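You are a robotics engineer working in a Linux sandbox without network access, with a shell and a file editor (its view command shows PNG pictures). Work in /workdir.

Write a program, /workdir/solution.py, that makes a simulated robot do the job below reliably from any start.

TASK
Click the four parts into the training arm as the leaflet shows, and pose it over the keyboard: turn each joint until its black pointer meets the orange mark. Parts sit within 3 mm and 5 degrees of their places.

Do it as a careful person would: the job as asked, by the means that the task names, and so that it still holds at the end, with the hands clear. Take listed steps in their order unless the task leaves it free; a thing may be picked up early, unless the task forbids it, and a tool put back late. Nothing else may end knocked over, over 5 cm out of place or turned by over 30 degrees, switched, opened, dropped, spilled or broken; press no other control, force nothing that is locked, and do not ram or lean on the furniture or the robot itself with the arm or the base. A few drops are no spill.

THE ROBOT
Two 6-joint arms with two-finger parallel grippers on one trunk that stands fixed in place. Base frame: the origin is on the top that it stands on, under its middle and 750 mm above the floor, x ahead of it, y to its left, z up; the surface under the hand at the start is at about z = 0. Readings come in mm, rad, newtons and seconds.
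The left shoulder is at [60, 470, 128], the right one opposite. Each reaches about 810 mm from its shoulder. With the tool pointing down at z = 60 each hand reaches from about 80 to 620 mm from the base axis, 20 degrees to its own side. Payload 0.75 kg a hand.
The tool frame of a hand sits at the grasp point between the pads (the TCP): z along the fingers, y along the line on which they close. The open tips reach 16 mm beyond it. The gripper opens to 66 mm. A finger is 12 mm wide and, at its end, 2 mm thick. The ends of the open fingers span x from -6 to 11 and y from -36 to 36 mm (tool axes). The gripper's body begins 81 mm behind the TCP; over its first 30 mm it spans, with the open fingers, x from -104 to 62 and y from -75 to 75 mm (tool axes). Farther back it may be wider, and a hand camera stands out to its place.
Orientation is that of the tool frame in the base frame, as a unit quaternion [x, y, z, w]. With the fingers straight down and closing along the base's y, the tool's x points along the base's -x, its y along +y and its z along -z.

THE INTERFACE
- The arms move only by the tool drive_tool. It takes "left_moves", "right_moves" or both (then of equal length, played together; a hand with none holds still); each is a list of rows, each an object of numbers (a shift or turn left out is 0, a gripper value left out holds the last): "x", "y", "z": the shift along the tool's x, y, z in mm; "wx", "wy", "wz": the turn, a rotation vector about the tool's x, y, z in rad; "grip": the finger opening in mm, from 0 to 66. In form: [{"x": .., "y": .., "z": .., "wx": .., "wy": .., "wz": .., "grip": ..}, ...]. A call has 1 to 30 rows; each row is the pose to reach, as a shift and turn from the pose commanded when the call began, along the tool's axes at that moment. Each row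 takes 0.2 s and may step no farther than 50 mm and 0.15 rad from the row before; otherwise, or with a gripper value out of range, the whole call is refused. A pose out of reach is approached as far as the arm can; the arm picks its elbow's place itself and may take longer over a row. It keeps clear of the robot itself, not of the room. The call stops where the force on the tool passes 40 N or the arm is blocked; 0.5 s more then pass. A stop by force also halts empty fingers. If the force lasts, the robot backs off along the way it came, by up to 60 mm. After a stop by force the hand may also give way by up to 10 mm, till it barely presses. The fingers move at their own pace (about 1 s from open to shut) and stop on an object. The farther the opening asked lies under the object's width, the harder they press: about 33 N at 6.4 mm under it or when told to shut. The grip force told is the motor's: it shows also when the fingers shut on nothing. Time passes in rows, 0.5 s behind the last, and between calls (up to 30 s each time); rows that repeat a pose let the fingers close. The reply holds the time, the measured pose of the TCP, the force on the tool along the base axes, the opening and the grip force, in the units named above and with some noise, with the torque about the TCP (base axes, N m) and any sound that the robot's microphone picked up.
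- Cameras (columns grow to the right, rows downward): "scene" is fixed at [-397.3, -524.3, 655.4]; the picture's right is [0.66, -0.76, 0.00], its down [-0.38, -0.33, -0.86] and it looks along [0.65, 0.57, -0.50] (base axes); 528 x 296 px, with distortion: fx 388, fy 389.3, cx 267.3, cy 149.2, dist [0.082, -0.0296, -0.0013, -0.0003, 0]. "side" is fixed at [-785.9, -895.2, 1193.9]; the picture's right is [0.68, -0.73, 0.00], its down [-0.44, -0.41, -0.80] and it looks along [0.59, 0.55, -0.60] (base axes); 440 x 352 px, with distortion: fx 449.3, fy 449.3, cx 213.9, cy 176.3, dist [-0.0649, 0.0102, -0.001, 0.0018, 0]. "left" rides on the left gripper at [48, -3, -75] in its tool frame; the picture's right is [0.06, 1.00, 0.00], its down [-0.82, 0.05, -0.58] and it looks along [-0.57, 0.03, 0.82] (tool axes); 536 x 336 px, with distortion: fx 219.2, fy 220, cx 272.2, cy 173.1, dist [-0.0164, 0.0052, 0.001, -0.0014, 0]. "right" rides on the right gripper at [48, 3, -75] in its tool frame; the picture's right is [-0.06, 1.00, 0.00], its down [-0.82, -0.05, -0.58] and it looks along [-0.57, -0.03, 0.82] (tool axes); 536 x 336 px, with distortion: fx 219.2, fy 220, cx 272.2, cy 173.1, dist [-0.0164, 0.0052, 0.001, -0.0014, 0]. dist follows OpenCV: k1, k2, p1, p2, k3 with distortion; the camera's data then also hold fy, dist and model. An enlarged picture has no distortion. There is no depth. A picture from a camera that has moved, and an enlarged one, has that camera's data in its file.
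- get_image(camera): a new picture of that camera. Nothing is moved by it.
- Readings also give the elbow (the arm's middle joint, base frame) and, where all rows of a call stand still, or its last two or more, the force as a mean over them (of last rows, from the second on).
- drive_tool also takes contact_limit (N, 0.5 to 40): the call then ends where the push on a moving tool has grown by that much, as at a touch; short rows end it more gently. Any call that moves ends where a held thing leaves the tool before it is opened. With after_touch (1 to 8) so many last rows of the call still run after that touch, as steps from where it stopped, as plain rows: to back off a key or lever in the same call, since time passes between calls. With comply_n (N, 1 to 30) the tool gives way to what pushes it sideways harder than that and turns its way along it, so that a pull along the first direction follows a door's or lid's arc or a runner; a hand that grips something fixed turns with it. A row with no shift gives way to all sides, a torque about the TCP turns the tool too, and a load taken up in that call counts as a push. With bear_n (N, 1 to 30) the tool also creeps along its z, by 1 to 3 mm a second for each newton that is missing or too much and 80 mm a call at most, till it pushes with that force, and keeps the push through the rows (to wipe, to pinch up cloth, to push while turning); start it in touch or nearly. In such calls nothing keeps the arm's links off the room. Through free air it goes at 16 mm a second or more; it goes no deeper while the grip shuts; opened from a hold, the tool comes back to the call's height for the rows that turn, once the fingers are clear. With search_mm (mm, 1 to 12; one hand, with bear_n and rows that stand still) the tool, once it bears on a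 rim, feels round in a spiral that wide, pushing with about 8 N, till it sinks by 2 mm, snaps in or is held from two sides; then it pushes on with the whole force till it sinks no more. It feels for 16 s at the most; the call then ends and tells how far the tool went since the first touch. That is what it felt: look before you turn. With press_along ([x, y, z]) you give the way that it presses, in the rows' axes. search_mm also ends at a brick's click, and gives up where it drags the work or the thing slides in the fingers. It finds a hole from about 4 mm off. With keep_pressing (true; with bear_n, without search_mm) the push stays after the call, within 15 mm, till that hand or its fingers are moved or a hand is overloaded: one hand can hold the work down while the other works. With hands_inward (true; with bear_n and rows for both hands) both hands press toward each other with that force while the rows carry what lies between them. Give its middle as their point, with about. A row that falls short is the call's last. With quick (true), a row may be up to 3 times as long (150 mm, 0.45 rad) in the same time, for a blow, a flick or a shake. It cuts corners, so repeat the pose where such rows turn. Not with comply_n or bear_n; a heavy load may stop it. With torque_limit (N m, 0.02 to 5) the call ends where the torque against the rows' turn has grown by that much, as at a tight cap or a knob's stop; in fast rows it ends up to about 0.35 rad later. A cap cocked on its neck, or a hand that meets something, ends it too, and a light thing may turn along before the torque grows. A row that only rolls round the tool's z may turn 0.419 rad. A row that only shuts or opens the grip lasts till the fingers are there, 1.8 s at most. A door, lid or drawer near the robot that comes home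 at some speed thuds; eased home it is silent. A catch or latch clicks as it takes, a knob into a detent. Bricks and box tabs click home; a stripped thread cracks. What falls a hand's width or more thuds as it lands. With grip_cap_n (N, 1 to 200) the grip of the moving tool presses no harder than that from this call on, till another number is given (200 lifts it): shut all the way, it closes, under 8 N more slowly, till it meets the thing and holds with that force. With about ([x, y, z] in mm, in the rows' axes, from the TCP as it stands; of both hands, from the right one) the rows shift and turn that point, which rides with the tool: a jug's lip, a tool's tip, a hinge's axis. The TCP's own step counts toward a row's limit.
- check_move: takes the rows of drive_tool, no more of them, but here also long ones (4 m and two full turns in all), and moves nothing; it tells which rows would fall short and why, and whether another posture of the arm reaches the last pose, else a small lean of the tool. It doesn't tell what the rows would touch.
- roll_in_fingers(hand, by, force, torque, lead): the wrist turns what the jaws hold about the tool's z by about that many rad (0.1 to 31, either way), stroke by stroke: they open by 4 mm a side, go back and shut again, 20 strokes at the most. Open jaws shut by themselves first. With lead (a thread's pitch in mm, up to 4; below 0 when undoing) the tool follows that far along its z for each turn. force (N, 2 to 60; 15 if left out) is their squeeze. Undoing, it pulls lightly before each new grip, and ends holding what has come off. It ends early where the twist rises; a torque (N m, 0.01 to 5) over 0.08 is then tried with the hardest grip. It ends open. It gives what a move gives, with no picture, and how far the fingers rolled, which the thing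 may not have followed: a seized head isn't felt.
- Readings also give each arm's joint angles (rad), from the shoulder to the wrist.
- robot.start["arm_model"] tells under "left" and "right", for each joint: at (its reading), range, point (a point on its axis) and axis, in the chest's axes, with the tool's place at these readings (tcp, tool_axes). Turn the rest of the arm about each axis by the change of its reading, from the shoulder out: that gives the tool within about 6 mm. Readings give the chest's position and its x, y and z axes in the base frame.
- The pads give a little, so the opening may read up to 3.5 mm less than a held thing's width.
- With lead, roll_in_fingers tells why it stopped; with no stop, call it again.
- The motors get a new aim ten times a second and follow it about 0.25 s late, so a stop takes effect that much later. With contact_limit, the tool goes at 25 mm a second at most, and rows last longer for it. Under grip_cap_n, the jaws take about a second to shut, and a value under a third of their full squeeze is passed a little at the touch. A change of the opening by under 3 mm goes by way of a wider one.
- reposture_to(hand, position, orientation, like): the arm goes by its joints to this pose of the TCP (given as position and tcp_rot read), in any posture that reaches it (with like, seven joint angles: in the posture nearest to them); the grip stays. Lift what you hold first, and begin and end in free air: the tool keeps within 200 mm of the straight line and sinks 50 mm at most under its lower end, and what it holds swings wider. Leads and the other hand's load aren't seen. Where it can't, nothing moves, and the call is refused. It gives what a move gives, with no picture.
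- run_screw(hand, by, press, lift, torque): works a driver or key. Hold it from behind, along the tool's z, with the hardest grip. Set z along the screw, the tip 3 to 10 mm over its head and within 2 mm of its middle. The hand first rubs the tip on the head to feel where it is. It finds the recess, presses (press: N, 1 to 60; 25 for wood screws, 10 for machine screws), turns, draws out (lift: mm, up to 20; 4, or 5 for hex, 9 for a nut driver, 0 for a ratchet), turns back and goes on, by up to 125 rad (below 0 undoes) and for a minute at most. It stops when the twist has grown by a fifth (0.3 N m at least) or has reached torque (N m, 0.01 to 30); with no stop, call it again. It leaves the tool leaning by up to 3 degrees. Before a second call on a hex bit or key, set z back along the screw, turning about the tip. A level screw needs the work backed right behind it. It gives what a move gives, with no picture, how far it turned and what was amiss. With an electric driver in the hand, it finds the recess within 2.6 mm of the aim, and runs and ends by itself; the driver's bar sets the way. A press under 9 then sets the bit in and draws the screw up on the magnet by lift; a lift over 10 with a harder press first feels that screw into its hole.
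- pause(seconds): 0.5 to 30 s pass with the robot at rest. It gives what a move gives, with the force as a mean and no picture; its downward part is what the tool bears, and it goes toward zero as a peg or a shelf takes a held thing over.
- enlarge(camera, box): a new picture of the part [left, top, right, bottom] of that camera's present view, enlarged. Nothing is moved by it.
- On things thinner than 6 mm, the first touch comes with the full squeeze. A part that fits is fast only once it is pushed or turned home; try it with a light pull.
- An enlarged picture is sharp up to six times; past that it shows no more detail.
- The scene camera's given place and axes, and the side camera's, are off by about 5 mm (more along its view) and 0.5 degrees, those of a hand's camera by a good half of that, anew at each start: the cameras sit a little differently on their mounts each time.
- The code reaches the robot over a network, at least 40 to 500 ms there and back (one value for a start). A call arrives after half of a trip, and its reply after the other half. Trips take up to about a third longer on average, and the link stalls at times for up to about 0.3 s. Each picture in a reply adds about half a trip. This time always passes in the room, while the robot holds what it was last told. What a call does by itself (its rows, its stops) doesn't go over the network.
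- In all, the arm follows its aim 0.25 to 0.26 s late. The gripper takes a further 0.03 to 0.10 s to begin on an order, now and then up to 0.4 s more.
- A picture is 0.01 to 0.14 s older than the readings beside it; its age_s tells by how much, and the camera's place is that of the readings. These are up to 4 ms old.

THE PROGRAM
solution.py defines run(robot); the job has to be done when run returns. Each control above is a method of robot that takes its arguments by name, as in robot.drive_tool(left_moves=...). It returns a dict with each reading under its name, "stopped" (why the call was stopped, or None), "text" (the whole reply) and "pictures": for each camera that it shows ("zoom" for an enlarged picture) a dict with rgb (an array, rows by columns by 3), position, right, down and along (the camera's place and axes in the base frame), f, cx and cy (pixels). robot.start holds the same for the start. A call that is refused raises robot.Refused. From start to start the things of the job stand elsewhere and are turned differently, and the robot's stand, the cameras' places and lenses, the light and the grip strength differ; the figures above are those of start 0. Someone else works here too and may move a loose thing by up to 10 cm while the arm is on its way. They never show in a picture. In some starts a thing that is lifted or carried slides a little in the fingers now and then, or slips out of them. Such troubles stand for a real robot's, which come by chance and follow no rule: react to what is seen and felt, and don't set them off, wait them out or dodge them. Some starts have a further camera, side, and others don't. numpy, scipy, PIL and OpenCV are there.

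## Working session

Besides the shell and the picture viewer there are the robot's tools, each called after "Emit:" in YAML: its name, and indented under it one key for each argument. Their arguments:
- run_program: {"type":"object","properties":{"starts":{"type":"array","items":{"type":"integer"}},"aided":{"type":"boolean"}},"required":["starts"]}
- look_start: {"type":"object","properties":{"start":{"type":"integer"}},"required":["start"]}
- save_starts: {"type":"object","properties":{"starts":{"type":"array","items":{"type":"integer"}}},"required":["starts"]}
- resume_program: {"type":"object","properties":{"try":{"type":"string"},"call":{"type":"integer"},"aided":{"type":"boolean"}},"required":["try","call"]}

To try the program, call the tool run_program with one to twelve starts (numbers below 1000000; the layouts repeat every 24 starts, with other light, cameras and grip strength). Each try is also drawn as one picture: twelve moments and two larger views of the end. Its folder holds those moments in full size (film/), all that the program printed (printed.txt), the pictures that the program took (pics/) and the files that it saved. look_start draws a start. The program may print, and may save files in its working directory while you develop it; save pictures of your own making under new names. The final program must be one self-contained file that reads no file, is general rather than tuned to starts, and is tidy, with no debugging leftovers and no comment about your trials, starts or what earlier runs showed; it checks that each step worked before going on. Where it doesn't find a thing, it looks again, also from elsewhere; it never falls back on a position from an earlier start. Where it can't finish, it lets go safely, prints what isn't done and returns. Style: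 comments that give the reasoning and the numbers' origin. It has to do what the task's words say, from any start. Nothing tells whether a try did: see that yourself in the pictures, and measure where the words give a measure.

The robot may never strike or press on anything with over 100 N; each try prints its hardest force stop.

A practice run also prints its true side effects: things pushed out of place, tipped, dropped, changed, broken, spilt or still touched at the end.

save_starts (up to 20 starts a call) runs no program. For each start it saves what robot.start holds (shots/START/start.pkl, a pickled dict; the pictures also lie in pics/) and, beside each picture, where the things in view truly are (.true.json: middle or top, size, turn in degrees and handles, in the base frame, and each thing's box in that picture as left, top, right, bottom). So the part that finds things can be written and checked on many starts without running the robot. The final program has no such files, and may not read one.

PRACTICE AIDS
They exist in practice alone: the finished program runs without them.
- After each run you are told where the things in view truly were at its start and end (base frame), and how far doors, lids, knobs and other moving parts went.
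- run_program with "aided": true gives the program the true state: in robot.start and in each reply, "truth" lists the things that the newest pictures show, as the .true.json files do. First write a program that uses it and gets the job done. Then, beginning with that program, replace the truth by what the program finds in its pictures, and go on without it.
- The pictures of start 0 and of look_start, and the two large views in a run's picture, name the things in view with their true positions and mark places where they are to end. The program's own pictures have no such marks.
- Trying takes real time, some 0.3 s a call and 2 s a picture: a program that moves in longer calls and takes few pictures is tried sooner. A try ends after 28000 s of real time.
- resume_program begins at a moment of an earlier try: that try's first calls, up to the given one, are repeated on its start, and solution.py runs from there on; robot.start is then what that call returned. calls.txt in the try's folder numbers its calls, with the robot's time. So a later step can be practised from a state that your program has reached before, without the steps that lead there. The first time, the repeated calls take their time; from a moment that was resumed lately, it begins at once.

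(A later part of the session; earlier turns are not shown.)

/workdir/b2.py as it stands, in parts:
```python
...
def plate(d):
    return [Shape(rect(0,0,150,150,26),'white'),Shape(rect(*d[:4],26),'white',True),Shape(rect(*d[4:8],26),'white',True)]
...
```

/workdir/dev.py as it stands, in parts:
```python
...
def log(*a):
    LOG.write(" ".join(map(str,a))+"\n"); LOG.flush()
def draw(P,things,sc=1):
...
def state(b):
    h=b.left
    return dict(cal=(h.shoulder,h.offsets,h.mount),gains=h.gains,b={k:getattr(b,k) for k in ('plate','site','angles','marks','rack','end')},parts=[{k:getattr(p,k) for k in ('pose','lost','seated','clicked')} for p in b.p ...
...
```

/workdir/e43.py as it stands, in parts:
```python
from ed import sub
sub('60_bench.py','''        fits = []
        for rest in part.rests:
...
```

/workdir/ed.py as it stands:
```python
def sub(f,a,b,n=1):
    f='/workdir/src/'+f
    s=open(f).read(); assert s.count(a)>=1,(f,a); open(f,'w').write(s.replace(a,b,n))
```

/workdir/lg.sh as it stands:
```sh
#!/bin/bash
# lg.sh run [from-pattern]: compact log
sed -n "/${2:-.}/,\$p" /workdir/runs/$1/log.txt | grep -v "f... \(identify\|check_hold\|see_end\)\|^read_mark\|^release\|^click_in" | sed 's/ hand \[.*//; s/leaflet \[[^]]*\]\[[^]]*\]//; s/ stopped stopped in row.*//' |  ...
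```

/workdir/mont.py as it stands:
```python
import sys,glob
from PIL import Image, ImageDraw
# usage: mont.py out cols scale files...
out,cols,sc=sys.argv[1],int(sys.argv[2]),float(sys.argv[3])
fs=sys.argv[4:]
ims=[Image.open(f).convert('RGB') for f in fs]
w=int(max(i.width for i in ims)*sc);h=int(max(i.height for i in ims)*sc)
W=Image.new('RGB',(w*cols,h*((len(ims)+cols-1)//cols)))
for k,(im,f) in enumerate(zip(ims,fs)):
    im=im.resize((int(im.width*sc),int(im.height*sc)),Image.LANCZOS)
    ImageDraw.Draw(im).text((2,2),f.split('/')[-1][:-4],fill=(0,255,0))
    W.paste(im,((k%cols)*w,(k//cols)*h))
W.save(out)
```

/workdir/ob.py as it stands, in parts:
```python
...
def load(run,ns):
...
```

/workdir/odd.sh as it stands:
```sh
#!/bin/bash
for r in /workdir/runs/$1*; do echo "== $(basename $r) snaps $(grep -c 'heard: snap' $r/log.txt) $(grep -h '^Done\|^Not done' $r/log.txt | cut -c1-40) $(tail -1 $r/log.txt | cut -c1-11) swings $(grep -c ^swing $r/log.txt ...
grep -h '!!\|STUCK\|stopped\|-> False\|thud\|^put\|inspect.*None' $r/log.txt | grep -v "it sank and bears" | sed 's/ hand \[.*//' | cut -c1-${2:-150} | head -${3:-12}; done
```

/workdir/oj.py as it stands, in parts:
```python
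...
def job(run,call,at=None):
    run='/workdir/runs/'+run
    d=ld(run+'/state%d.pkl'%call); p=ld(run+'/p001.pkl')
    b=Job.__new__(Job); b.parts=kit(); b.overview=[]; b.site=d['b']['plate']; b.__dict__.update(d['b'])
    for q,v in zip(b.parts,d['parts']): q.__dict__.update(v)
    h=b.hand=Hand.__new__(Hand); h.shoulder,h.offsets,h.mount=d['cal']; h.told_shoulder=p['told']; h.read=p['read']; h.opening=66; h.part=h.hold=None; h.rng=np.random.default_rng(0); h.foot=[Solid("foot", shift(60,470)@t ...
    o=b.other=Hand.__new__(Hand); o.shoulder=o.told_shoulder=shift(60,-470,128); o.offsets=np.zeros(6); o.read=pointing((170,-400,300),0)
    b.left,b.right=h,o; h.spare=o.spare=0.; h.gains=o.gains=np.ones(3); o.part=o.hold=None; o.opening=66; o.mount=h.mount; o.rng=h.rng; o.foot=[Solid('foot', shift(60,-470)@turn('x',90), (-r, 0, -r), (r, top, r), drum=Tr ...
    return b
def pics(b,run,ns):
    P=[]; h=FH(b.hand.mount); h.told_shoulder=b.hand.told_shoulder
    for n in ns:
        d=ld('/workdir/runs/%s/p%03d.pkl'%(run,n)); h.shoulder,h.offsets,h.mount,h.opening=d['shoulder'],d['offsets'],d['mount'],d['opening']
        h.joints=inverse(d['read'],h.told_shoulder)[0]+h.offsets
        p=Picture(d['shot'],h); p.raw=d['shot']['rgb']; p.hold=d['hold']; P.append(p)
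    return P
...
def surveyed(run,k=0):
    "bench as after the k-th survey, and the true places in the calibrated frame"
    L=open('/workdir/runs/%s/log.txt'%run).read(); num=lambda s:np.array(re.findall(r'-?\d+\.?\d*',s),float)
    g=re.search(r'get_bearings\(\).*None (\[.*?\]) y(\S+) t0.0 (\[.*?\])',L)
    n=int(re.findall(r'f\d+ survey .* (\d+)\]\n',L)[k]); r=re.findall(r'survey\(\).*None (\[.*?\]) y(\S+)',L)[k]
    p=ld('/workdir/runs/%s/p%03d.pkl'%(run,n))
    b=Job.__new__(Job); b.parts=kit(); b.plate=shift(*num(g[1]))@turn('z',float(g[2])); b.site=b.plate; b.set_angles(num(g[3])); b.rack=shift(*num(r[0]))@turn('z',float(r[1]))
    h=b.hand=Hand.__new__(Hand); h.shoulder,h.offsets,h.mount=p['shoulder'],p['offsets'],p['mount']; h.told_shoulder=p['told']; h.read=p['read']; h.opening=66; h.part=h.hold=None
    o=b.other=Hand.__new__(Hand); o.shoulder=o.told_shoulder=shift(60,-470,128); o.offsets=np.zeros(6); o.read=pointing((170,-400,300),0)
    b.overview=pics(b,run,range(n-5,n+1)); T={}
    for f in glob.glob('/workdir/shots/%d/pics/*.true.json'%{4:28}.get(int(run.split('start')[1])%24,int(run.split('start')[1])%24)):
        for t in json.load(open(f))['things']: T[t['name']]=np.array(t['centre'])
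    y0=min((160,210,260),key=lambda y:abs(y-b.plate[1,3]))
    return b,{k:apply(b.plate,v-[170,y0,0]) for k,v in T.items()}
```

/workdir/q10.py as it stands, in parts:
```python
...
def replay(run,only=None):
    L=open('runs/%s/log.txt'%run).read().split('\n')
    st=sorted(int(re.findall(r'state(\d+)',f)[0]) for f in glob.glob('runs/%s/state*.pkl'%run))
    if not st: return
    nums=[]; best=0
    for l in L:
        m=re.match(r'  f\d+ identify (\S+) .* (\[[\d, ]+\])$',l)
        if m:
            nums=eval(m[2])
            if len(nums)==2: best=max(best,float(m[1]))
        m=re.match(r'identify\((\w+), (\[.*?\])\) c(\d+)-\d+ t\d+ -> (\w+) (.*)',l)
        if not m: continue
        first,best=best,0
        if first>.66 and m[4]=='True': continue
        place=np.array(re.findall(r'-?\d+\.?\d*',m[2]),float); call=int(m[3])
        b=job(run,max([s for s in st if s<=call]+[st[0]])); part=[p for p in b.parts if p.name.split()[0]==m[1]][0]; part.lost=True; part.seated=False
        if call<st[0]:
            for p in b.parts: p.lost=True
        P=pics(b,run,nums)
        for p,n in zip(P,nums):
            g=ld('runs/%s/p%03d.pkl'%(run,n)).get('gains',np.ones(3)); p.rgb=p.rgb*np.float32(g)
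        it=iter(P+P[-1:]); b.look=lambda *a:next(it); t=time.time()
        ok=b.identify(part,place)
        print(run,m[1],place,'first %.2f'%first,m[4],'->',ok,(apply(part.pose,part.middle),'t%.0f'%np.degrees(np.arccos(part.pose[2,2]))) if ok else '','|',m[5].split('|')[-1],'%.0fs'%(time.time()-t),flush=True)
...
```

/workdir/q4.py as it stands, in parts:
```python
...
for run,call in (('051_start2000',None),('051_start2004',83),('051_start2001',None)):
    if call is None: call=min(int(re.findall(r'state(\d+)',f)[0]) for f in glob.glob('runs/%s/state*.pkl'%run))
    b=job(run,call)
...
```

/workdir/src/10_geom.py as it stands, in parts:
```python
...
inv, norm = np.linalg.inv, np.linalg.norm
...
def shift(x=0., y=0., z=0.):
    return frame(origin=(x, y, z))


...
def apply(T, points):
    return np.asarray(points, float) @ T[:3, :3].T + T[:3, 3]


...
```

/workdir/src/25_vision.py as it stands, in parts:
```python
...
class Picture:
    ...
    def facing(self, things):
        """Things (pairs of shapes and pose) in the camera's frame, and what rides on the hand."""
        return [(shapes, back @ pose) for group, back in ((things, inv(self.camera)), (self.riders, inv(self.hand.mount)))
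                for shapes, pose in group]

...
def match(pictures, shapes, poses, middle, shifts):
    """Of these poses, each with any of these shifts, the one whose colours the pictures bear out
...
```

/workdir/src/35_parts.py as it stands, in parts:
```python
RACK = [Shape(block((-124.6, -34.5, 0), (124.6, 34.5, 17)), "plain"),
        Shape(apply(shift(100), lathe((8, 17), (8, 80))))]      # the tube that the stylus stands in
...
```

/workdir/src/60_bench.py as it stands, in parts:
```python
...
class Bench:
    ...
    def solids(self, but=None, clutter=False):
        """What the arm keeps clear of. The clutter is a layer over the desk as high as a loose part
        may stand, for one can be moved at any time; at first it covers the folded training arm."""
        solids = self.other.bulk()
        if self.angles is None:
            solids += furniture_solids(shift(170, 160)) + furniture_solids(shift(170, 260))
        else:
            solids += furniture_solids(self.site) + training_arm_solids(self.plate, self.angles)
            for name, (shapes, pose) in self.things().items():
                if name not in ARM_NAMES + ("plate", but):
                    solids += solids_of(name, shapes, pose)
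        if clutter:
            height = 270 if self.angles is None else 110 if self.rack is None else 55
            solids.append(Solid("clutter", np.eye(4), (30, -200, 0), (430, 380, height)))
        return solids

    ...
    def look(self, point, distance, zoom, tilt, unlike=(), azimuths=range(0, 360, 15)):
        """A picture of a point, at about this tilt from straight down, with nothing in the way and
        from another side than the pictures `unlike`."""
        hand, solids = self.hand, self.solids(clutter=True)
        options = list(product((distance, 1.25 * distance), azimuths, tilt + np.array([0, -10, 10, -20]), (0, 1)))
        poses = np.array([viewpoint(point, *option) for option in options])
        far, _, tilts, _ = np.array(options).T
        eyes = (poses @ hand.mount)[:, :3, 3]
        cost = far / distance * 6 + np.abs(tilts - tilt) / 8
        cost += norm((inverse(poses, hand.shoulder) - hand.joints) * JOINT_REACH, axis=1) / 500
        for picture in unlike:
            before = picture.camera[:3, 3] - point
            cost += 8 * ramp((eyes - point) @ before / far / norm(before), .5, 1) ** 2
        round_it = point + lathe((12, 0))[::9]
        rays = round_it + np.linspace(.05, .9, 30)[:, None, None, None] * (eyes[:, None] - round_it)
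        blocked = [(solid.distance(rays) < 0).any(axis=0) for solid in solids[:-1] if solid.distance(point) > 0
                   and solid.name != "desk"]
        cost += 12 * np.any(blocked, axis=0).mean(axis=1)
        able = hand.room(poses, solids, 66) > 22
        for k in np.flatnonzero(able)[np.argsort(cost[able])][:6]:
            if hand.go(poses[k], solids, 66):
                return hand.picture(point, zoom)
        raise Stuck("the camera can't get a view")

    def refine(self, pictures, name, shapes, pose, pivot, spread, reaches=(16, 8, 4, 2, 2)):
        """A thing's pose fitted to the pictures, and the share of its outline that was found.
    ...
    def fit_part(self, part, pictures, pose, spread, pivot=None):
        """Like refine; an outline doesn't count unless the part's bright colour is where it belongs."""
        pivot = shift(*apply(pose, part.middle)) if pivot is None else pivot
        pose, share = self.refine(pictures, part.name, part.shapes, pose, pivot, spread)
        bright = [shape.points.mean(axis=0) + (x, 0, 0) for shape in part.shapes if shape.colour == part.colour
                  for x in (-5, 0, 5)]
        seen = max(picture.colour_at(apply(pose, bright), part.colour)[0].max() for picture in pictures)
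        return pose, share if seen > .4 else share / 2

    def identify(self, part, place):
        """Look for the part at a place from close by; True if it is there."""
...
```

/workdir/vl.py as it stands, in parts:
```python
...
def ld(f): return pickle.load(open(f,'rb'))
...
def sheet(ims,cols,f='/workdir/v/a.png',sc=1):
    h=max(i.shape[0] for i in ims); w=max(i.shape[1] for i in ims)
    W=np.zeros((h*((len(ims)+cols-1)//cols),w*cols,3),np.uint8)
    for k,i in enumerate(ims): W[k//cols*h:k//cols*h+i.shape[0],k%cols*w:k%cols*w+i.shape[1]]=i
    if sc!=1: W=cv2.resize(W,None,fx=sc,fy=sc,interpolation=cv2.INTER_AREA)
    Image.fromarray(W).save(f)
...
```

```bash
cd /workdir; ./odd.sh 055 | grep -v "^covered.*False"; grep -h "foot\|miss" runs/055*/log.txt | tr '\n' ';' | sed 's/  */ /g'; grep -c "~~" runs/055*/log.txt | tr '\n' ' '
```

```text
== 055_start2007 snaps 4 Done. real 808 s  swings 4 surveys 1
put([339.9 343.8   0. ] y150.0 t0.0) c132-141 t365 -> None
put([219.9 343.    0. ] y180.0 t0.0) c276-284 t693 -> None
== 055_start2009 snaps 4 Done. real 707 s  swings 4 surveys 1
== 055_start2010 snaps 4 Done. real 788 s  swings 4 surveys 1
   !! c128 short 20 mm 2.1 deg; q0 [-1.41, 0.71, 1.2, 0.26, 1.16, -1.27] goal [-1.41, 0.64, 1.07, 0.24, 1.35, -1.21] now [-1.41, 0.66, 1.1, 0.25, 1.34
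put([343.5 387.6   0. ] y-120.0 t0.0) c129-141 t358 -> None
== 055_start2013 snaps 4 Done. real 877 s  swings 4 surveys 2
identify(stylus, [336.  75.  95.]) c50-58 t145 -> False None | stylus [328.0, 74.0, 63.0][12.0, 0]
identify(stylus, [318. -21.  20.]) c58-63 t155 -> False None | stylus [328.0, 73.0, 63.0][13.0, 0]
identify(stylus, [423.  81.  20.]) c63-68 t164 -> False None | stylus [334.0, 83.0, 63.0][21.0, 0]
identify(stylus, [384.  66.  20.]) c68-73 t173 -> False None | stylus [334.0, 81.0, 63.0][23.0, 0]
put([131.1 -76.2   9.8] y60.0 t90.0) c289-300 t642 -> None
put([379.2 389.9   0. ] y-30.0 t0.0) c318-328 t713 -> None
== 055_start2014 snaps 4 Done. real 776 s  swings 4 surveys 1
put([158.1  21.5   0. ] y-90.0 t0.0) c232-244 t574 -> None
pick(stylus, 1512) c333-337 t762 -> False
 foot [-0.73, 0.81, -0.28]; foot [-0.11, 0.7, -0.43]; miss [-0.32, -0.09, -2.79]; miss [0.66, 0.72, -53.05]; foot [0.76, 0.41, 0.63]; foot [-0.13, 1.23, 0.4]; miss [-0.29, 0.14, -2.14]; miss [0.42, 0.26, -53.37]; foot [0.37, -0.23, 0.41]; foot [-0.57, -0.75, 0.89]; miss [-0.57, -0.1, -2.32]; miss [1.02, 0.52, -53.08]; foot [-0.65, -0.18, 0.14]; foot [0.32, -0.2, -0.29]; miss [-0.01, -0.11, -1.06]; miss [0.27, 0.26, -52.99]; foot [-0.37, 0.1, 0.35]; foot [-0.72, 1.46, -0.28]; miss [-0.41, 0.03, -2.25]; miss [0.23, -0.19, -52.72];runs/055_start2007/log.txt:2 runs/055_start2009/log.txt:5 runs/055_start2010/log.txt:5 runs/055_start2013/log.txt:5 runs/055_start2014/log.txt:2 
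```

```bash
cd /workdir && sed -n '/^survey/,/^identify(signal/p' runs/055_start2013/log.txt | cut -c1-170 | head -60; grep -B6 -A6 "pick(stylus, 1512)" runs/055_start2014/log.txt | cut -c1-170
```

```text
survey() c35-50 t120 -> None [238.7  52.8  -0. ] y12.2 t0.0
likely_places(stylus) c50-50 t120 -> ([336.  75.  95.], [318. -21.  20.], [423.  81.  20.], [384.  66.  20.]) 
  f007 fitted 1.00 [0.2, 0.59, -0.47, -0.03, 0.26, -0.08] [19, 20]
  f008 fitted 0.12 [-0.03, -2.18, 0.04, -0.18, 0.03, -0.65] [19, 20]
  f009 best_fit 0.14 [0.23, -0.42, 0.13, 0.08, 0.0, 9.31] [19, 20, 21]
  f010 best_fit 0.14 [0.23, -0.42, 0.13, 0.08, 0.0, 9.31] [19, 20, 21]
  f011 best_fit 0.14 [0.23, -0.42, 0.13, 0.08, 0.0, 9.31] [19, 20, 21]
identify(stylus, [336.  75.  95.]) c50-58 t145 -> False None | stylus [328.0, 74.0, 63.0][12.0, 0]
  f012 fitted 0.07 [-1.94, -1.27, 0.81, -0.76, -0.19, -0.1] [22, 23]
  f013 fitted 0.04 [-0.31, -0.14, 0.53, -1.02, 0.04, -1.04] [22, 23]
identify(stylus, [318. -21.  20.]) c58-63 t155 -> False None | stylus [328.0, 73.0, 63.0][13.0, 0]
  f014 fitted 0.03 [-2.48, 0.67, -0.04, 0.03, 0.06, 0.02] [24, 25]
  f015 fitted 0.06 [-0.38, 2.47, -0.24, -0.83, -0.47, 0.81] [24, 25]
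identify(stylus, [423.  81.  20.]) c63-68 t164 -> False None | stylus [334.0, 83.0, 63.0][21.0, 0]
  f016 fitted 0.22 [2.68, -0.81, -1.19, -0.04, 0.06, -0.76] [26, 27]
  f017 fitted 0.01 [0.25, 1.1, 0.21, 0.2, 0.6, -3.43] [26, 27]
  f018 fitted 0.19 [-3.89, -1.44, 0.38, -0.32, -3.6, 0.03] [26, 27]
  f019 fitted 0.14 [-1.22, -0.58, 0.86, 1.21, 0.99, 0.22] [26, 27]
  f020 fitted 0.03 [1.34, -0.8, 0.51, 3.07, 1.88, -4.48] [26, 27]
  f021 fitted 0.07 [0.24, 1.1, 1.15, -2.21, -2.61, -3.54] [26, 27]
  f022 fitted 0.08 [0.1, 2.85, 0.03, 6.59, 3.03, -3.62] [26, 27]
  f023 fitted 0.21 [-3.71, -1.4, 0.78, 2.23, -3.73, 0.4] [26, 27]
  f024 fitted 0.16 [1.85, 1.89, 1.36, 0.92, 0.69, -0.24] [26, 27]
  f025 fitted 0.04 [0.96, -0.62, 0.2, -2.83, -0.15, 1.55] [26, 27]
  f026 fitted 0.04 [0.97, -0.67, 0.01, -2.48, -1.76, 3.71] [26, 27]
  f027 fitted 0.11 [-0.95, -1.01, 0.61, 1.48, 0.68, -1.01] [26, 27]
identify(stylus, [384.  66.  20.]) c68-73 t173 -> False None | stylus [334.0, 81.0, 63.0][23.0, 0]
  slab ([246.  60.   0.] y15.0 t0.0, 0.41)
  f028 survey 0.82 [-1.27, -3.05, 0.04, 0.01, 0.06, -0.34] [30, 31, 32, 33]
survey() c73-88 t212 -> None [245.6  56.7   0. ] y14.7 t0.1
likely_places(stylus) c88-88 t212 -> ([342.  81.  95.], [393. 117.  20.], [318.  42.  20.], [432.  63.  20.]) 
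  f029 fitted 1.00 [0.14, 0.88, -0.53, 0.06, 0.16, 0.89] [34, 35]
  f030 fitted 0.24 [1.58, -1.54, 0.03, -0.74, -0.11, -0.2] [34, 35]
  f031 best_fit 0.73 [0.02, -0.56, 0.34, 0.11, 0.17, -6.25] [34, 35, 36]
  f032 best_fit 0.73 [0.02, -0.56, 0.34, 0.11, 0.17, -6.25] [34, 35, 36]
  f033 best_fit 0.73 [0.02, -0.56, 0.34, 0.11, 0.17, -6.25] [34, 35, 36]
identify(stylus, [342.  81.  95.]) c88-96 t238 -> True [343.2  80.1  19.8] y42.6 t0.4 | stylus [334.0, 81.0, 63.0][23.0, 0]
likely_places(signal) c96-96 t238 -> ([279.  -6.  20.]) 
  f034 fitted 0.09 [1.5, 0.94, 0.53, 0.02, 0.11, 0.56] [37, 38]
  f035 fitted 0.55 [-0.0, 0.02, 0.04, -1.99, 1.19, -0.11] [37, 38]
  f036 fitted 0.04 [-2.45, -0.98, -1.08, 0.68, 0.75, 1.37] [37, 38]
  f037 fitted 0.13 [0.45, 1.07, -1.64, -13.33, 7.17, 3.07] [37, 38]
  f038 fitted 0.20 [-2.6, 0.24, -1.77, 5.41, 8.47, 6.31] [37, 38]
  f039 fitted 0.42 [-0.4, 0.37, -3.09, 9.03, 4.16, -1.28] [37, 38]
  f040 fitted 0.21 [1.86, 1.01, -0.06, 6.88, 4.15, 6.24] [37, 38]
  f041 fitted 0.13 [-0.84, -1.05, -0.32, 24.07, 2.93, -1.22] [37, 38]
  f042 fitted 0.14 [-0.25, 0.91, -1.07, -15.46, 8.71, 5.62] [37, 38]
  f043 fitted 0.09 [2.59, 0.65, -1.72, -1.75, 6.16, 2.88] [37, 38]
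  f044 fitted 0.41 [1.1, 0.38, -3.07, 9.25, 4.19, 4.5] [37, 38]
  f045 fitted 0.19 [0.04, 1.37, -0.7, 11.49, 1.19, 0.09] [37, 38]
  f046 fitted 0.12 [-0.54, -0.93, -0.37, 24.09, 3.1, -3.77] [37, 38]
  f047 best_fit 0.42 [1.21, 0.23, -0.48, 0.48, 1.04, -0.5] [37, 38, 39]
  f048 best_fit 0.39 [0.08, 0.14, -0.07, -0.12, -0.88, -0.24] [37, 38, 39]
  f049 best_fit 0.38 [0.1, 0.27, 0.14, 1.66, -1.58, -0.63] [37, 38, 39]
identify(signal, [279.  -6.  20.]) c96-103 t264 -> True [281.5  19.7   9. ] y-146.2 t88.7 | lamp [272.0, 4.0, 10.0][5.0, 91]
persist(., signal) c220-327 t732 -> None hand [421.5 326.8 227.6] y-164.8 t149.2 g65.8
  f073 fit_angles 0.69 [14.92, 60.33, -44.6, -14.58] [69, 70]
see_arm() c327-333 t750 -> None [ 14.9  60.3 -44.6 -14.6] | wrist [-15.3] elbow [-44.8] shoulder [60.2] turret [14.9] arm [170.0, 260.0, 13.0][-90.0, 0]
covered(stylus) c333-333 t750 -> False hand [357.4 368.1 386. ] y119.7 t174.5 g65.8
plan(stylus, False) c333-333 t750 -> (1512, None) hand [357.4 368.1 386. ] y119.7 t174.5 g65.8
  f074 pick 0.03 [-0.16, 1.94, 0.0, 0.0, -0.0, 0.0] [71]
pick(stylus, 1512) c333-337 t762 -> False hand [324.8 107.6 136.2] y-0.2 t179.9 g27.1
  f075 fitted 0.75 [-0.58, -0.92, -1.2, 0.21, -0.41, -2.96] [72, 73]
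  f076 fitted 0.27 [-5.82, 0.95, 1.09, 0.62, -1.1, -0.49] [72, 73]
  f077 best_fit 0.69 [0.76, 0.62, -0.57, -0.07, 0.66, 2.83] [72, 73, 74]
  f078 best_fit 0.69 [0.76, 0.62, -0.57, -0.07, 0.66, 2.83] [72, 73, 74]
  f079 best_fit 0.69 [0.76, 0.62, -0.57, -0.07, 0.66, 2.83] [72, 73, 74]
identify(stylus, [327.7 108.8  92.6]) c337-345 t782 -> True [326.1 117.6  18.2] y35.9 t0.3 | stylus [328.0, 113.0, 63.0][2.0, 0]
```

```bash
cd /workdir && python3 mont.py v/a.png 1 0.85 runs/055_start2013/f007* runs/055_start2013/f009*; sed -n '51,74p' runs/055_start2013/calls.txt | tr '\n' ';'; ./lg.sh 055_start2014 '^survey' 150 | grep -v "fitted\|best_fit\|check_hold\|foot\|~~" | head -50
```

```text
51 129.3 s drive_tool;52 129.4 s enlarge;53 134.2 s drive_tool;54 135.2 s drive_tool;55 135.3 s enlarge;56 140.8 s drive_tool;57 144.6 s drive_tool;58 144.7 s enlarge;59 147.6 s drive_tool;60 147.7 s enlarge;61 152.6 s drive_tool;62 154.6 s drive_tool;63 154.7 s enlarge;64 158.1 s drive_tool;65 158.2 s enlarge;66 162.9 s drive_tool;67 164.1 s drive_tool;68 164.2 s enlarge;69 166.6 s drive_tool;70 166.7 s enlarge;71 171.5 s drive_tool;72 173.1 s drive_tool;73 173.2 s enlarge;74 180.9 s drive_tool;survey() c34-49 t129 -> None [227.4 107.6  -0. ] y0.5 t0.0
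likely_places(stylus) c49-49 t129 -> ([327. 108.  95.], [285.  78.  20.], [384. 141.  20.], [420.  93.  20.]) 
identify(stylus, [327. 108.  95.]) c49-57 t155 -> True [327.7 108.6  19.6] y30.2 t0.1 | stylus [330.0, 105.0, 63.0][0.0, 0]
likely_places(signal) c57-57 t155 -> ([270.  63.  20.]) 
identify(signal, [270.  63.  20.]) c57-64 t176 -> True [268.7  64.2  -0.6] y19.0 t1.1 | lamp [270.0, 60.0, 16.0][17.0, 0]
likely_places(radio) c64-64 t176 -> ([285. 234.  20.]) 
identify(radio, [285. 234.  20.]) c64-73 t204 -> True [284.  232.7   0.1] y5.8 t0.3 | receiver [288.0, 229.0, 25.0][5.0, 0]
likely_places(battery) c73-73 t204 -> ([147. -12.  20.], [264. 204.  35.], [57. -9. 35.], [336.  90.  20.]) 
identify(battery, [147. -12.  20.]) c73-80 t228 -> True [145.6  -4.5  -0.5] y78.0 t0.9 | pack [146.0, -7.0, 18.0][-103.0, 0]
plan(radio, False) c80-80 t228 -> (364, None)
  f031 pick 0.85 [0.43, 0.55, 0.02, -0.03, 0.07, 0.37] [31]
pick(radio, 364) c80-91 t250 -> True
   ** t267.7 heard: snap
   ** t267.7
press_in(radio, [0. 0. 0.] y180.0 t0.0) c91-102 t271 -> None
  f036 inspect 0.98 [0.57, 0.38, -0.15, -0.11, -0.01, -0.1] [34, 35]
inspect(radio) c102-107 t283 -> -0.15
persist(., radio) c80-107 t283 -> None
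plan(battery, False) c107-107 t283 -> (60, None)
  f037 pick 0.83 [-0.68, -0.53, 0.59, -0.36, -1.08, -0.03] [36]
pick(battery, 60) c107-120 t308 -> True
   ** t340.1 heard: snap
   ** t340.1
press_in(battery, [0. 0. 0.] y180.0 t0.0) c120-136 t344 -> None
  f042 inspect 0.78 [-0.04, 0.64, -0.06, 0.09, 1.17, -0.79] [39, 40]
inspect(battery) c136-140 t350 -> -0.05
persist(., battery) c107-140 t350 -> None
covered(signal) c140-140 t350 -> False
persist(., signal) c140-140 t350 -> None
   ** t371.7 heard: click, click, click, click
  f043 fit_angles 0.68 [14.89, 2.78, 44.88, -37.4] [41, 42]
see_arm() c154-160 t396 -> None [ 14.9   2.8  44.9 -37.4] | wrist [-37.9] elbow [44.8] shoulder [2.5] turret [14.7] arm [170.0, 260.0, 13.0][-90.0, 0]
swing(.., [ 15.    2.5  44.9 -37.2]) c140-160 t396 -> None
   ** t412.1 heard: click, click, click, click
   ** t414.1 heard: click
  f044 fit_angles 0.79 [15.31, 60.64, -13.64, -40.55] [43, 44]
see_arm() c175-180 t435 -> None [ 15.3  60.6 -13.6 -40.5] | wrist [-40.9] elbow [-13.7] shoulder [60.4] turret [14.6] arm [170.0, 260.0, 13.0][-90.0, 
swing(.., [ 15.   60.  -12.3 -37.4]) c160-180 t435 -> None
   ** t457.8 heard: click, click, click
   ** t459.4 heard: click
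  f045 fit_angles 0.78 [15.11, 60.03, -44.91, -43.64] [45, 46]
see_arm() c196-201 t473 -> None [ 15.1  60.  -44.9 -43.6] | wrist [-44.2] elbow [-44.9] shoulder [59.8] turret [14.9] arm [170.0, 260.0, 13.0][-90.0, 
swing(.., [ 15.   60.  -45.  -40.5]) c180-201 t473 -> None
   ** t497.7 heard: click
   ** t499.1 heard: click
  f046 fit_angles 0.69 [14.94, 59.76, -44.92, -14.73] [47, 48]
see_arm() c214-220 t517 -> None [ 14.9  59.8 -44.9 -14.7] | wrist [-15.7] elbow [-44.9] shoulder [59.7] turret [14.9] arm [170.0, 260.0, 13.0][-90.0, 
swing(.., [ 15.  60. -45. -15.]) c201-220 t517 -> None
covered(signal) c220-220 t517 -> False
plan(signal, False) c220-220 t517 -> (790, [158.1  21.5   0. ] y-90.0 t0.0)
```

View /workdir/v/a.png

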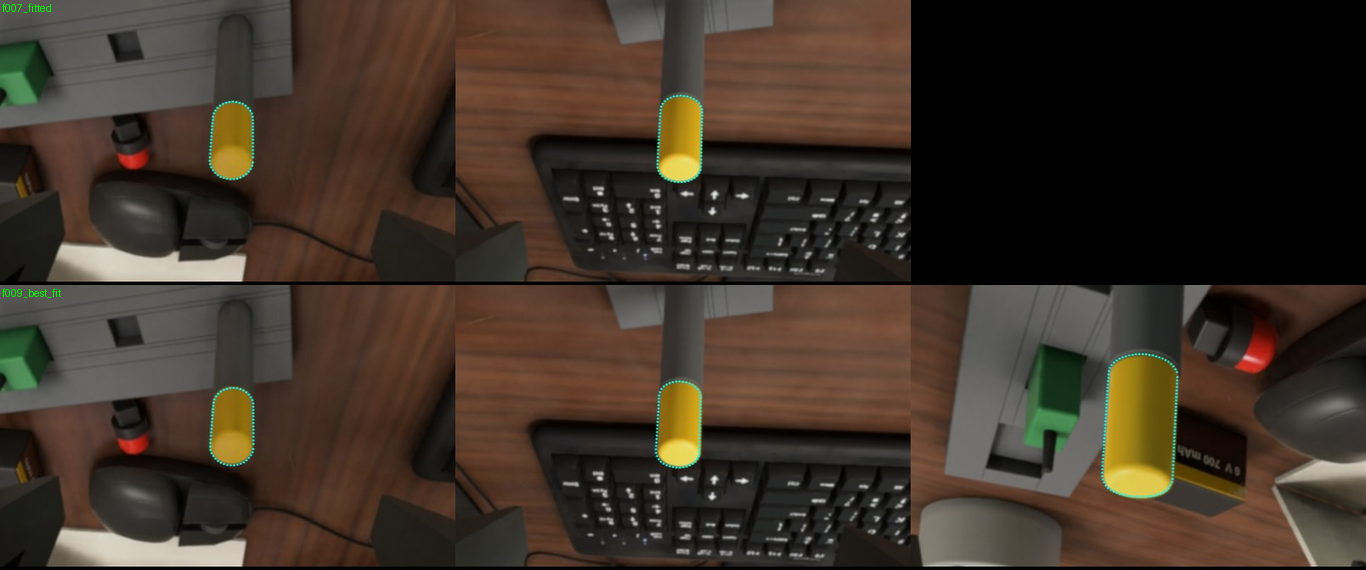

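```bash
cd /workdir && ls runs/055_start2014/pics | head -5; ./lg.sh 055_start2014 '^plan(signal' 170 | grep -v "fitted\|best_fit\|check_hold\|foot\|~~" | head -18; for k in inspect; do grep -h "f... $k" runs/04[358]*/log.txt runs/05[15]*/log.txt | awk '{print $3}' | sort -n | head -24 | tr '\n' ' '; done; echo; grep -h "f... see_end" runs/04[358]*/log.txt runs/05[15]*/log.txt | awk '{print $3}' | sort -n | head -24 | tr '\n' ' '; echo;  grep -h "f... fit_angles" runs/04[358]*/log.txt runs/05[15]*/log.txt | awk '{print $3}' | sort -n | head -24 | tr '\n' ' '; echo;  grep -h "f... survey" runs/04[358]*/log.txt runs/05[15]*/log.txt | awk '{print $3}' | sort -n | head -14 | tr '\n' ' '
```

```text
000_left.json
000_left.png
000_right.json
000_right.png
000_scene.json
plan(signal, False) c220-220 t517 -> (790, [158.1  21.5   0. ] y-90.0 t0.0)
  f047 pick 0.73 [-0.34, -0.29, 0.08, -0.03, 0.06, -0.01] [49]
pick(signal, 790) c220-232 t551 -> True
put([158.1  21.5   0. ] y-90.0 t0.0) c232-244 t574 -> None
identify(signal, [158.9  21.   18.2]) c244-252 t594 -> True [159.   25.1  -0.2] y85.7 t0.1 | lamp [160.0, 22.0, 16.0][-96.0, 0]
covered(signal) c252-252 t594 -> False
plan(signal, False) c252-252 t594 -> (72, None)
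  f058 pick 0.78 [-0.2, 0.24, 0.12, -0.06, 0.06, 0.0] [55]
pick(signal, 72) c252-264 t619 -> True
   miss [-0.41, 0.03, -2.25]
drop_in(signal, [0. 0. 0.] y180.0 t0.0) c264-304 t680 -> None
  f069 inspect 0.81 [-0.25, -0.12, 0.21, 0.36, -0.98, 0.07] [64, 65]
inspect(signal) c304-310 t693 -> 0.21
   ** t717.4 heard: snap
press_home(signal, 0.21) c310-322 t719 -> None
  f072 inspect 0.77 [-0.42, -0.1, -0.84, 0.08, -1.23, 0.01] [67, 68]
inspect(signal) c322-327 t732 -> -0.84
persist(., signal) c220-327 t732 -> None
0.24 0.50 0.51 0.51 0.54 0.54 0.58 0.59 0.60 0.61 0.61 0.63 0.64 0.64 0.68 0.68 0.69 0.69 0.69 0.72 0.72 0.73 0.73 0.73 
0.67 0.68 0.69 0.73 0.74 0.75 0.75 0.75 0.76 0.76 0.76 0.77 0.77 0.77 0.78 0.78 0.79 0.79 0.79 0.79 0.79 0.79 0.79 0.80 
0.35 0.58 0.59 0.60 0.60 0.60 0.62 0.62 0.62 0.62 0.62 0.63 0.63 0.63 0.63 0.63 0.63 0.64 0.64 0.64 0.64 0.65 0.65 0.65 
0.67 0.69 0.74 0.77 0.77 0.78 0.78 0.79 0.79 0.80 0.81 0.81 0.82 0.82 
```

```bash
cd /workdir && cat > q11.py <<'EOF'
from oj import *
run='055_start2014'; b=job(run,220); ims=[]
for n,P in zip(range(41,72),pics(b,run,range(41,72))):
    r,sh=b.refine([P],'rack',RACK,b.rack,b.rack,(6,6,.1,.1,.1,3),(32,24,16,8,4,2))
    if sh>.3: print(n,'%.2f'%sh,apply(r,(100,0,0))-apply(b.rack,(100,0,0)),apply(r,(0,0,0))-apply(b.rack,(0,0,0)))
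    if n in (49,50,51,52): ims.append(draw(P,P.facing([(RACK,b.rack)]),1))
sheet(ims,2)
EOF
python3 q11.py
```

```text
41 0.62 [-0.36  3.78 -0.  ] [-0.35  3.13 -0.  ]
43 0.67 [-0.28  0.31 -0.  ] [-0.25 -1.43  0.  ]
44 1.00 [-0.    0.46 -0.  ] [ 0.   -0.05  0.  ]
46 0.94 [-0.21  2.83 -0.  ] [-0.2  1.8 -0. ]
47 0.85 [ 0.35 -2.75  0.  ] [ 0.36 -3.45  0.  ]
49 0.99 [-0.    0.63 -0.  ] [-0.    0.97 -0.  ]
50 0.78 [-0.41  9.64 -0.06] [-0.3   5.7  -0.03]
51 0.98 [-0.42  9.64 -0.  ] [-0.27  4.9  -0.  ]
52 1.00 [-0.36  8.88 -0.  ] [-0.23  4.67 -0.  ]
54 1.00 [-0.47 11.09 -0.01] [-0.34  6.65 -0.  ]
55 0.90 [-0.55 11.57  0.  ] [-0.36  6.27  0.  ]
69 0.75 [-0.18  5.45 -0.01] [-0.07  1.6  -0.  ]
70 0.98 [-1.74  8.65 -0.01] [-1.59  4.04 -0.  ]
71 0.81 [-0.41  8.7   0.06] [-0.28  4.3   0.02]
```

View /workdir/v/a.png

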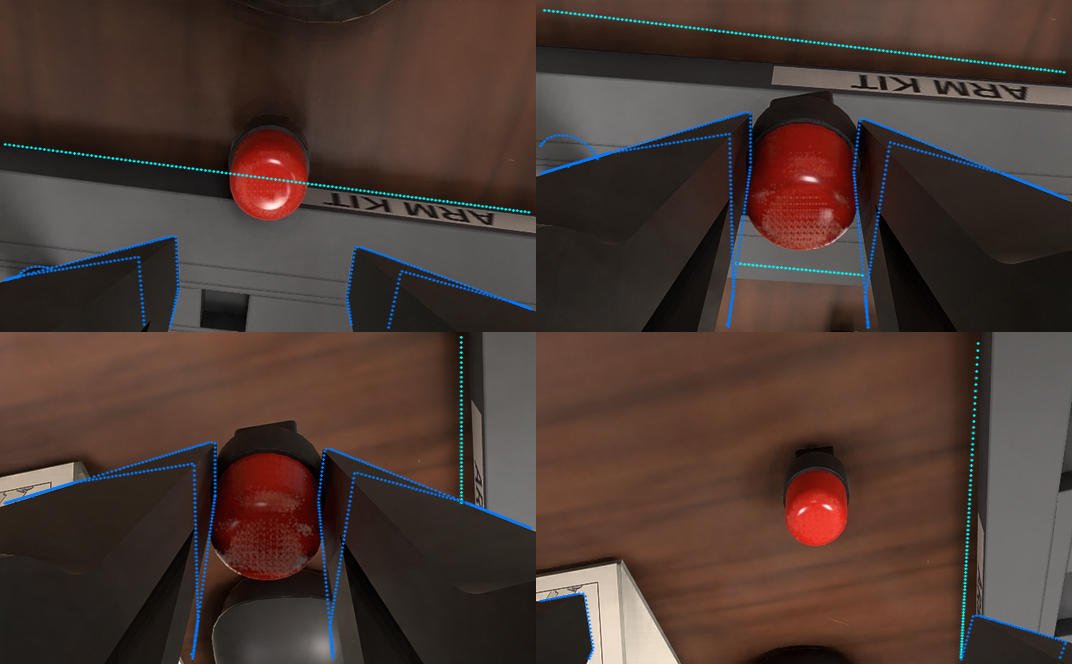

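```bash
cd /workdir && cat > e47.py <<'EOF'
from ed import sub
sub('60_bench.py','''        """Like refine; an outline doesn't count unless the part's bright colour is where it belongs."""
        pivot = shift(*apply(pose, part.middle)) if pivot is None else pivot
        pose, share = self.refine(pictures, part.name, part.shapes, pose, pivot, spread)
''','''        """Like refine; an outline doesn't count unless the part's bright colour is where it belongs.
        Close views agree only to a mm, which is several pixels, so each may be that far off."""
        pivot = shift(*apply(pose, part.middle)) if pivot is None else pivot
        pose, share = self.refine(pictures, part.name, part.shapes, pose, pivot, spread)
        share = max(share, np.mean([self.refine([picture], part.name, part.shapes, pose, pivot, [.2] * 3 + [.01] * 3, (4, 2))[1]
                                    for picture in pictures]))
''')
sub('60_bench.py','''        """What the arm keeps clear of. The clutter is a layer over the desk as high as a loose part
        may stand, for one can be moved at any time; at first it covers the folded training arm."""''',
'''        """What the arm keeps clear of. The clutter is a layer over the desk as high as a loose part
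        may stand, for one can be moved at any time. At first it covers the folded training arm, and
        as long as the stylus isn't found, that in its tube."""''')
sub('60_bench.py','''110 if self.rack is None else 55''','''110 if self.parts[-1].lost else 55''')
sub('60_bench.py','''product((distance, 1.25 * distance), azimuths,''','''product(distance * np.array([1, 1.25, 1.6]), azimuths,''')
EOF
python3 e47.py; cat > q12.py <<'EOF'
# replay identify / inspect on logged pictures: joint share against relaxed share
from oj import *
import os,time
def replay(run):
    L=open('runs/%s/log.txt'%run).read().split('\n')
    st=sorted(int(re.findall(r'state(\d+)',f)[0]) for f in glob.glob('runs/%s/state*.pkl'%run))
    if not st: return
    nums=[]
    for l in L:
        m=re.match(r'  f\d+ (identify|fitted|best_fit|inspect) (\S+) .* (\[[\d, ]+\])$',l)
        if m: nums=eval(m[3])
        m=re.match(r'identify\((\w+), (\[.*?\])\) c(\d+)-\d+ t\d+ -> (\w+) (.*)',l)
        if not m or '|' not in m[5] or '[' not in m[5].split('|')[-1]: continue
        place=np.array(re.findall(r'-?\d+\.?\d*',m[2]),float); call=int(m[3])
        b=job(run,max([s for s in st if s<=call]+[st[0]])); part=[p for p in b.parts if p.name.split()[0]==m[1]][0]; part.lost=True; part.seated=False
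        if call<st[0]:
            for p in b.parts: p.lost=True
        T=np.array(re.findall(r'-?\d+\.?\d*',m[5].split('|')[-1]),float); y0=min((160,210,260),key=lambda y:abs(y-b.plate[1,3])); true=apply(b.plate,T[:3]-[170,y0,0])
        P=pics(b,run,nums)
        for p,n in zip(P,nums):
            g=ld('runs/%s/p%03d.pkl'%(run,n)).get('gains',np.ones(3)); p.rgb=p.rgb*np.float32(g)
        it=iter(P+P[-1:]); b.look=lambda *a:next(it); rec=[]; rf=b.refine; fp=b.fit_part; joint=[0]
        def refine(pictures,*a):
            r=rf(pictures,*a)
            if len(pictures)>1: joint[0]=r[1]
            return r
        def fit_part(part,pictures,*a):
            r=fp(part,pictures,*a); c=(part.skin.min(0)+part.skin.max(0))/2
            rec.append((len(pictures),round(joint[0],2),round(r[1],2),round(norm(apply(r[0],c)-true)),round(abs(np.degrees(np.arccos(np.clip(r[0][2,2],-1,1)))-T[4])))); return r
        b.refine=refine; b.fit_part=fit_part
        ok=b.identify(part,place)
        pickle.dump((run,m[1],m[4],ok,norm((place-true)[:2]),rec),OUT); OUT.flush()
OUT=open('/workdir/v/%s.pkl'%sys.argv[1],'wb')
for pat in sys.argv[2:]:
    for run in sorted(glob.glob('/workdir/runs/'+pat+'*')): replay(os.path.basename(run))
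EOF
export OMP_NUM_THREADS=1 OPENBLAS_NUM_THREADS=1; (timeout 550 python3 q12.py ia 055 051 > v/q1.txt 2>&1 &); timeout 550 python3 q12.py ib 045 048_start1 048_start22 > v/q2.txt 2>&1; cat v/q1.txt v/q2.txt | tail
```

```text
(no output)
```

```bash
cd /workdir && sleep 20; cat > q13.py <<'EOF'
import pickle,numpy as np
D=[]
for f in ('ia','ib'):
    F=open('v/%s.pkl'%f,'rb')
    while True:
        try: D.append(pickle.load(F))
        except Exception: break
print(len(D))
for name in ('radio','battery','signal','stylus'):
    good2=[];good3=[];wrong=[];absent=[]
    for run,n,was,ok,d,rec in D:
        if n!=name: continue
        if (was=='True')!=bool(ok): print('  changed',run,n,was,ok,round(d))
        two=[r for r in rec if r[0]==2]; g=[r for r in two if r[3]<9 and r[4]<12]
        if g:
            good2.append(max(g,key=lambda r:r[2])[1:3]); w=[r for r in two if r[4]>=25]
            if w: wrong.append((round(good2[-1][1]-max(r[2] for r in w),2),round(good2[-1][0]-max(r[1] for r in w),2)))
            t=[r for r in rec if r[0]==3]
            if t: good3.append(max(t,key=lambda r:r[2])[1:3])
        else: absent.append(max(two,key=lambda r:r[2])[1:3]+(round(d),))
    f=lambda L:' '.join('/'.join('%g'%v for v in r) for r in L)
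    print(name,'\n true2 (joint/relaxed)',f(sorted(good2)[:7]),'\n true3',f(sorted(good3)[:7]),'\n lead over wrong lie (relaxed/joint)',f(sorted(wrong)[:6]),'\n absent',f(sorted(absent,key=lambda r:-r[1])[:8]))
EOF
python3 q13.py
```

```text
157
radio 
 true2 (joint/relaxed) 0.63/0.7 0.71/0.81 0.78/0.87 0.84/0.86 0.86/0.87 0.86/0.87 0.86/0.88 
 true3 0.68/0.9 0.74/0.9 0.8/0.92 0.81/0.85 0.82/0.92 0.83/0.95 0.84/0.88 
 lead over wrong lie (relaxed/joint) 0.23/0.2 0.24/0.25 0.29/0.3 0.36/0.4 0.37/0.39 0.37/0.39 
 absent 
battery 
 true2 (joint/relaxed) 0.57/0.71 0.58/0.64 0.61/0.74 0.64/0.64 0.65/0.72 0.67/0.68 0.67/0.75 
 true3 0.5/0.74 0.52/0.64 0.58/0.66 0.58/0.69 0.58/0.71 0.58/0.78 0.59/0.75 
 lead over wrong lie (relaxed/joint) 0.14/0.23 0.18/0.19 0.22/0.27 0.26/0.26 0.29/0.29 0.3/0.3 
 absent 0.24/0.12/132 0.1/0.05/113
signal 
 true2 (joint/relaxed) 0.51/0.56 0.55/0.6 0.55/0.75 0.56/0.77 0.57/0.77 0.59/0.6 0.59/0.7 
 true3 0.39/0.54 0.53/0.68 0.54/0.62 0.55/0.73 0.57/0.72 0.61/0.69 0.63/0.76 
 lead over wrong lie (relaxed/joint) 0.25/0.22 0.45/0.44 0.47/0.48 0.48/0.48 0.51/0.46 0.55/0.44 
 absent 0.4/0.41/77 0.04/0.02/76
  changed 055_start2013 stylus False True 2
  changed 048_start1015 stylus False True 33
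stylus 
 true2 (joint/relaxed) 0.73/0.73 0.74/0.74 0.74/0.75 0.74/0.74 0.76/0.76 0.79/0.86 0.79/0.92 
 true3 0.56/0.77 0.61/0.82 0.65/0.91 0.66/0.99 0.68/0.98 0.69/0.69 0.7/0.82 
 lead over wrong lie (relaxed/joint) 0.46/0.45 0.47/0.47 0.53/0.53 0.56/0.56 0.63/0.61 0.64/0.6 
 absent 0.41/0.43/33 0.22/0.26/43 0.3/0.15/224 0.06/0.11/83 0.06/0.06/79 0.07/0.05/96 0.04/0.02/193
```

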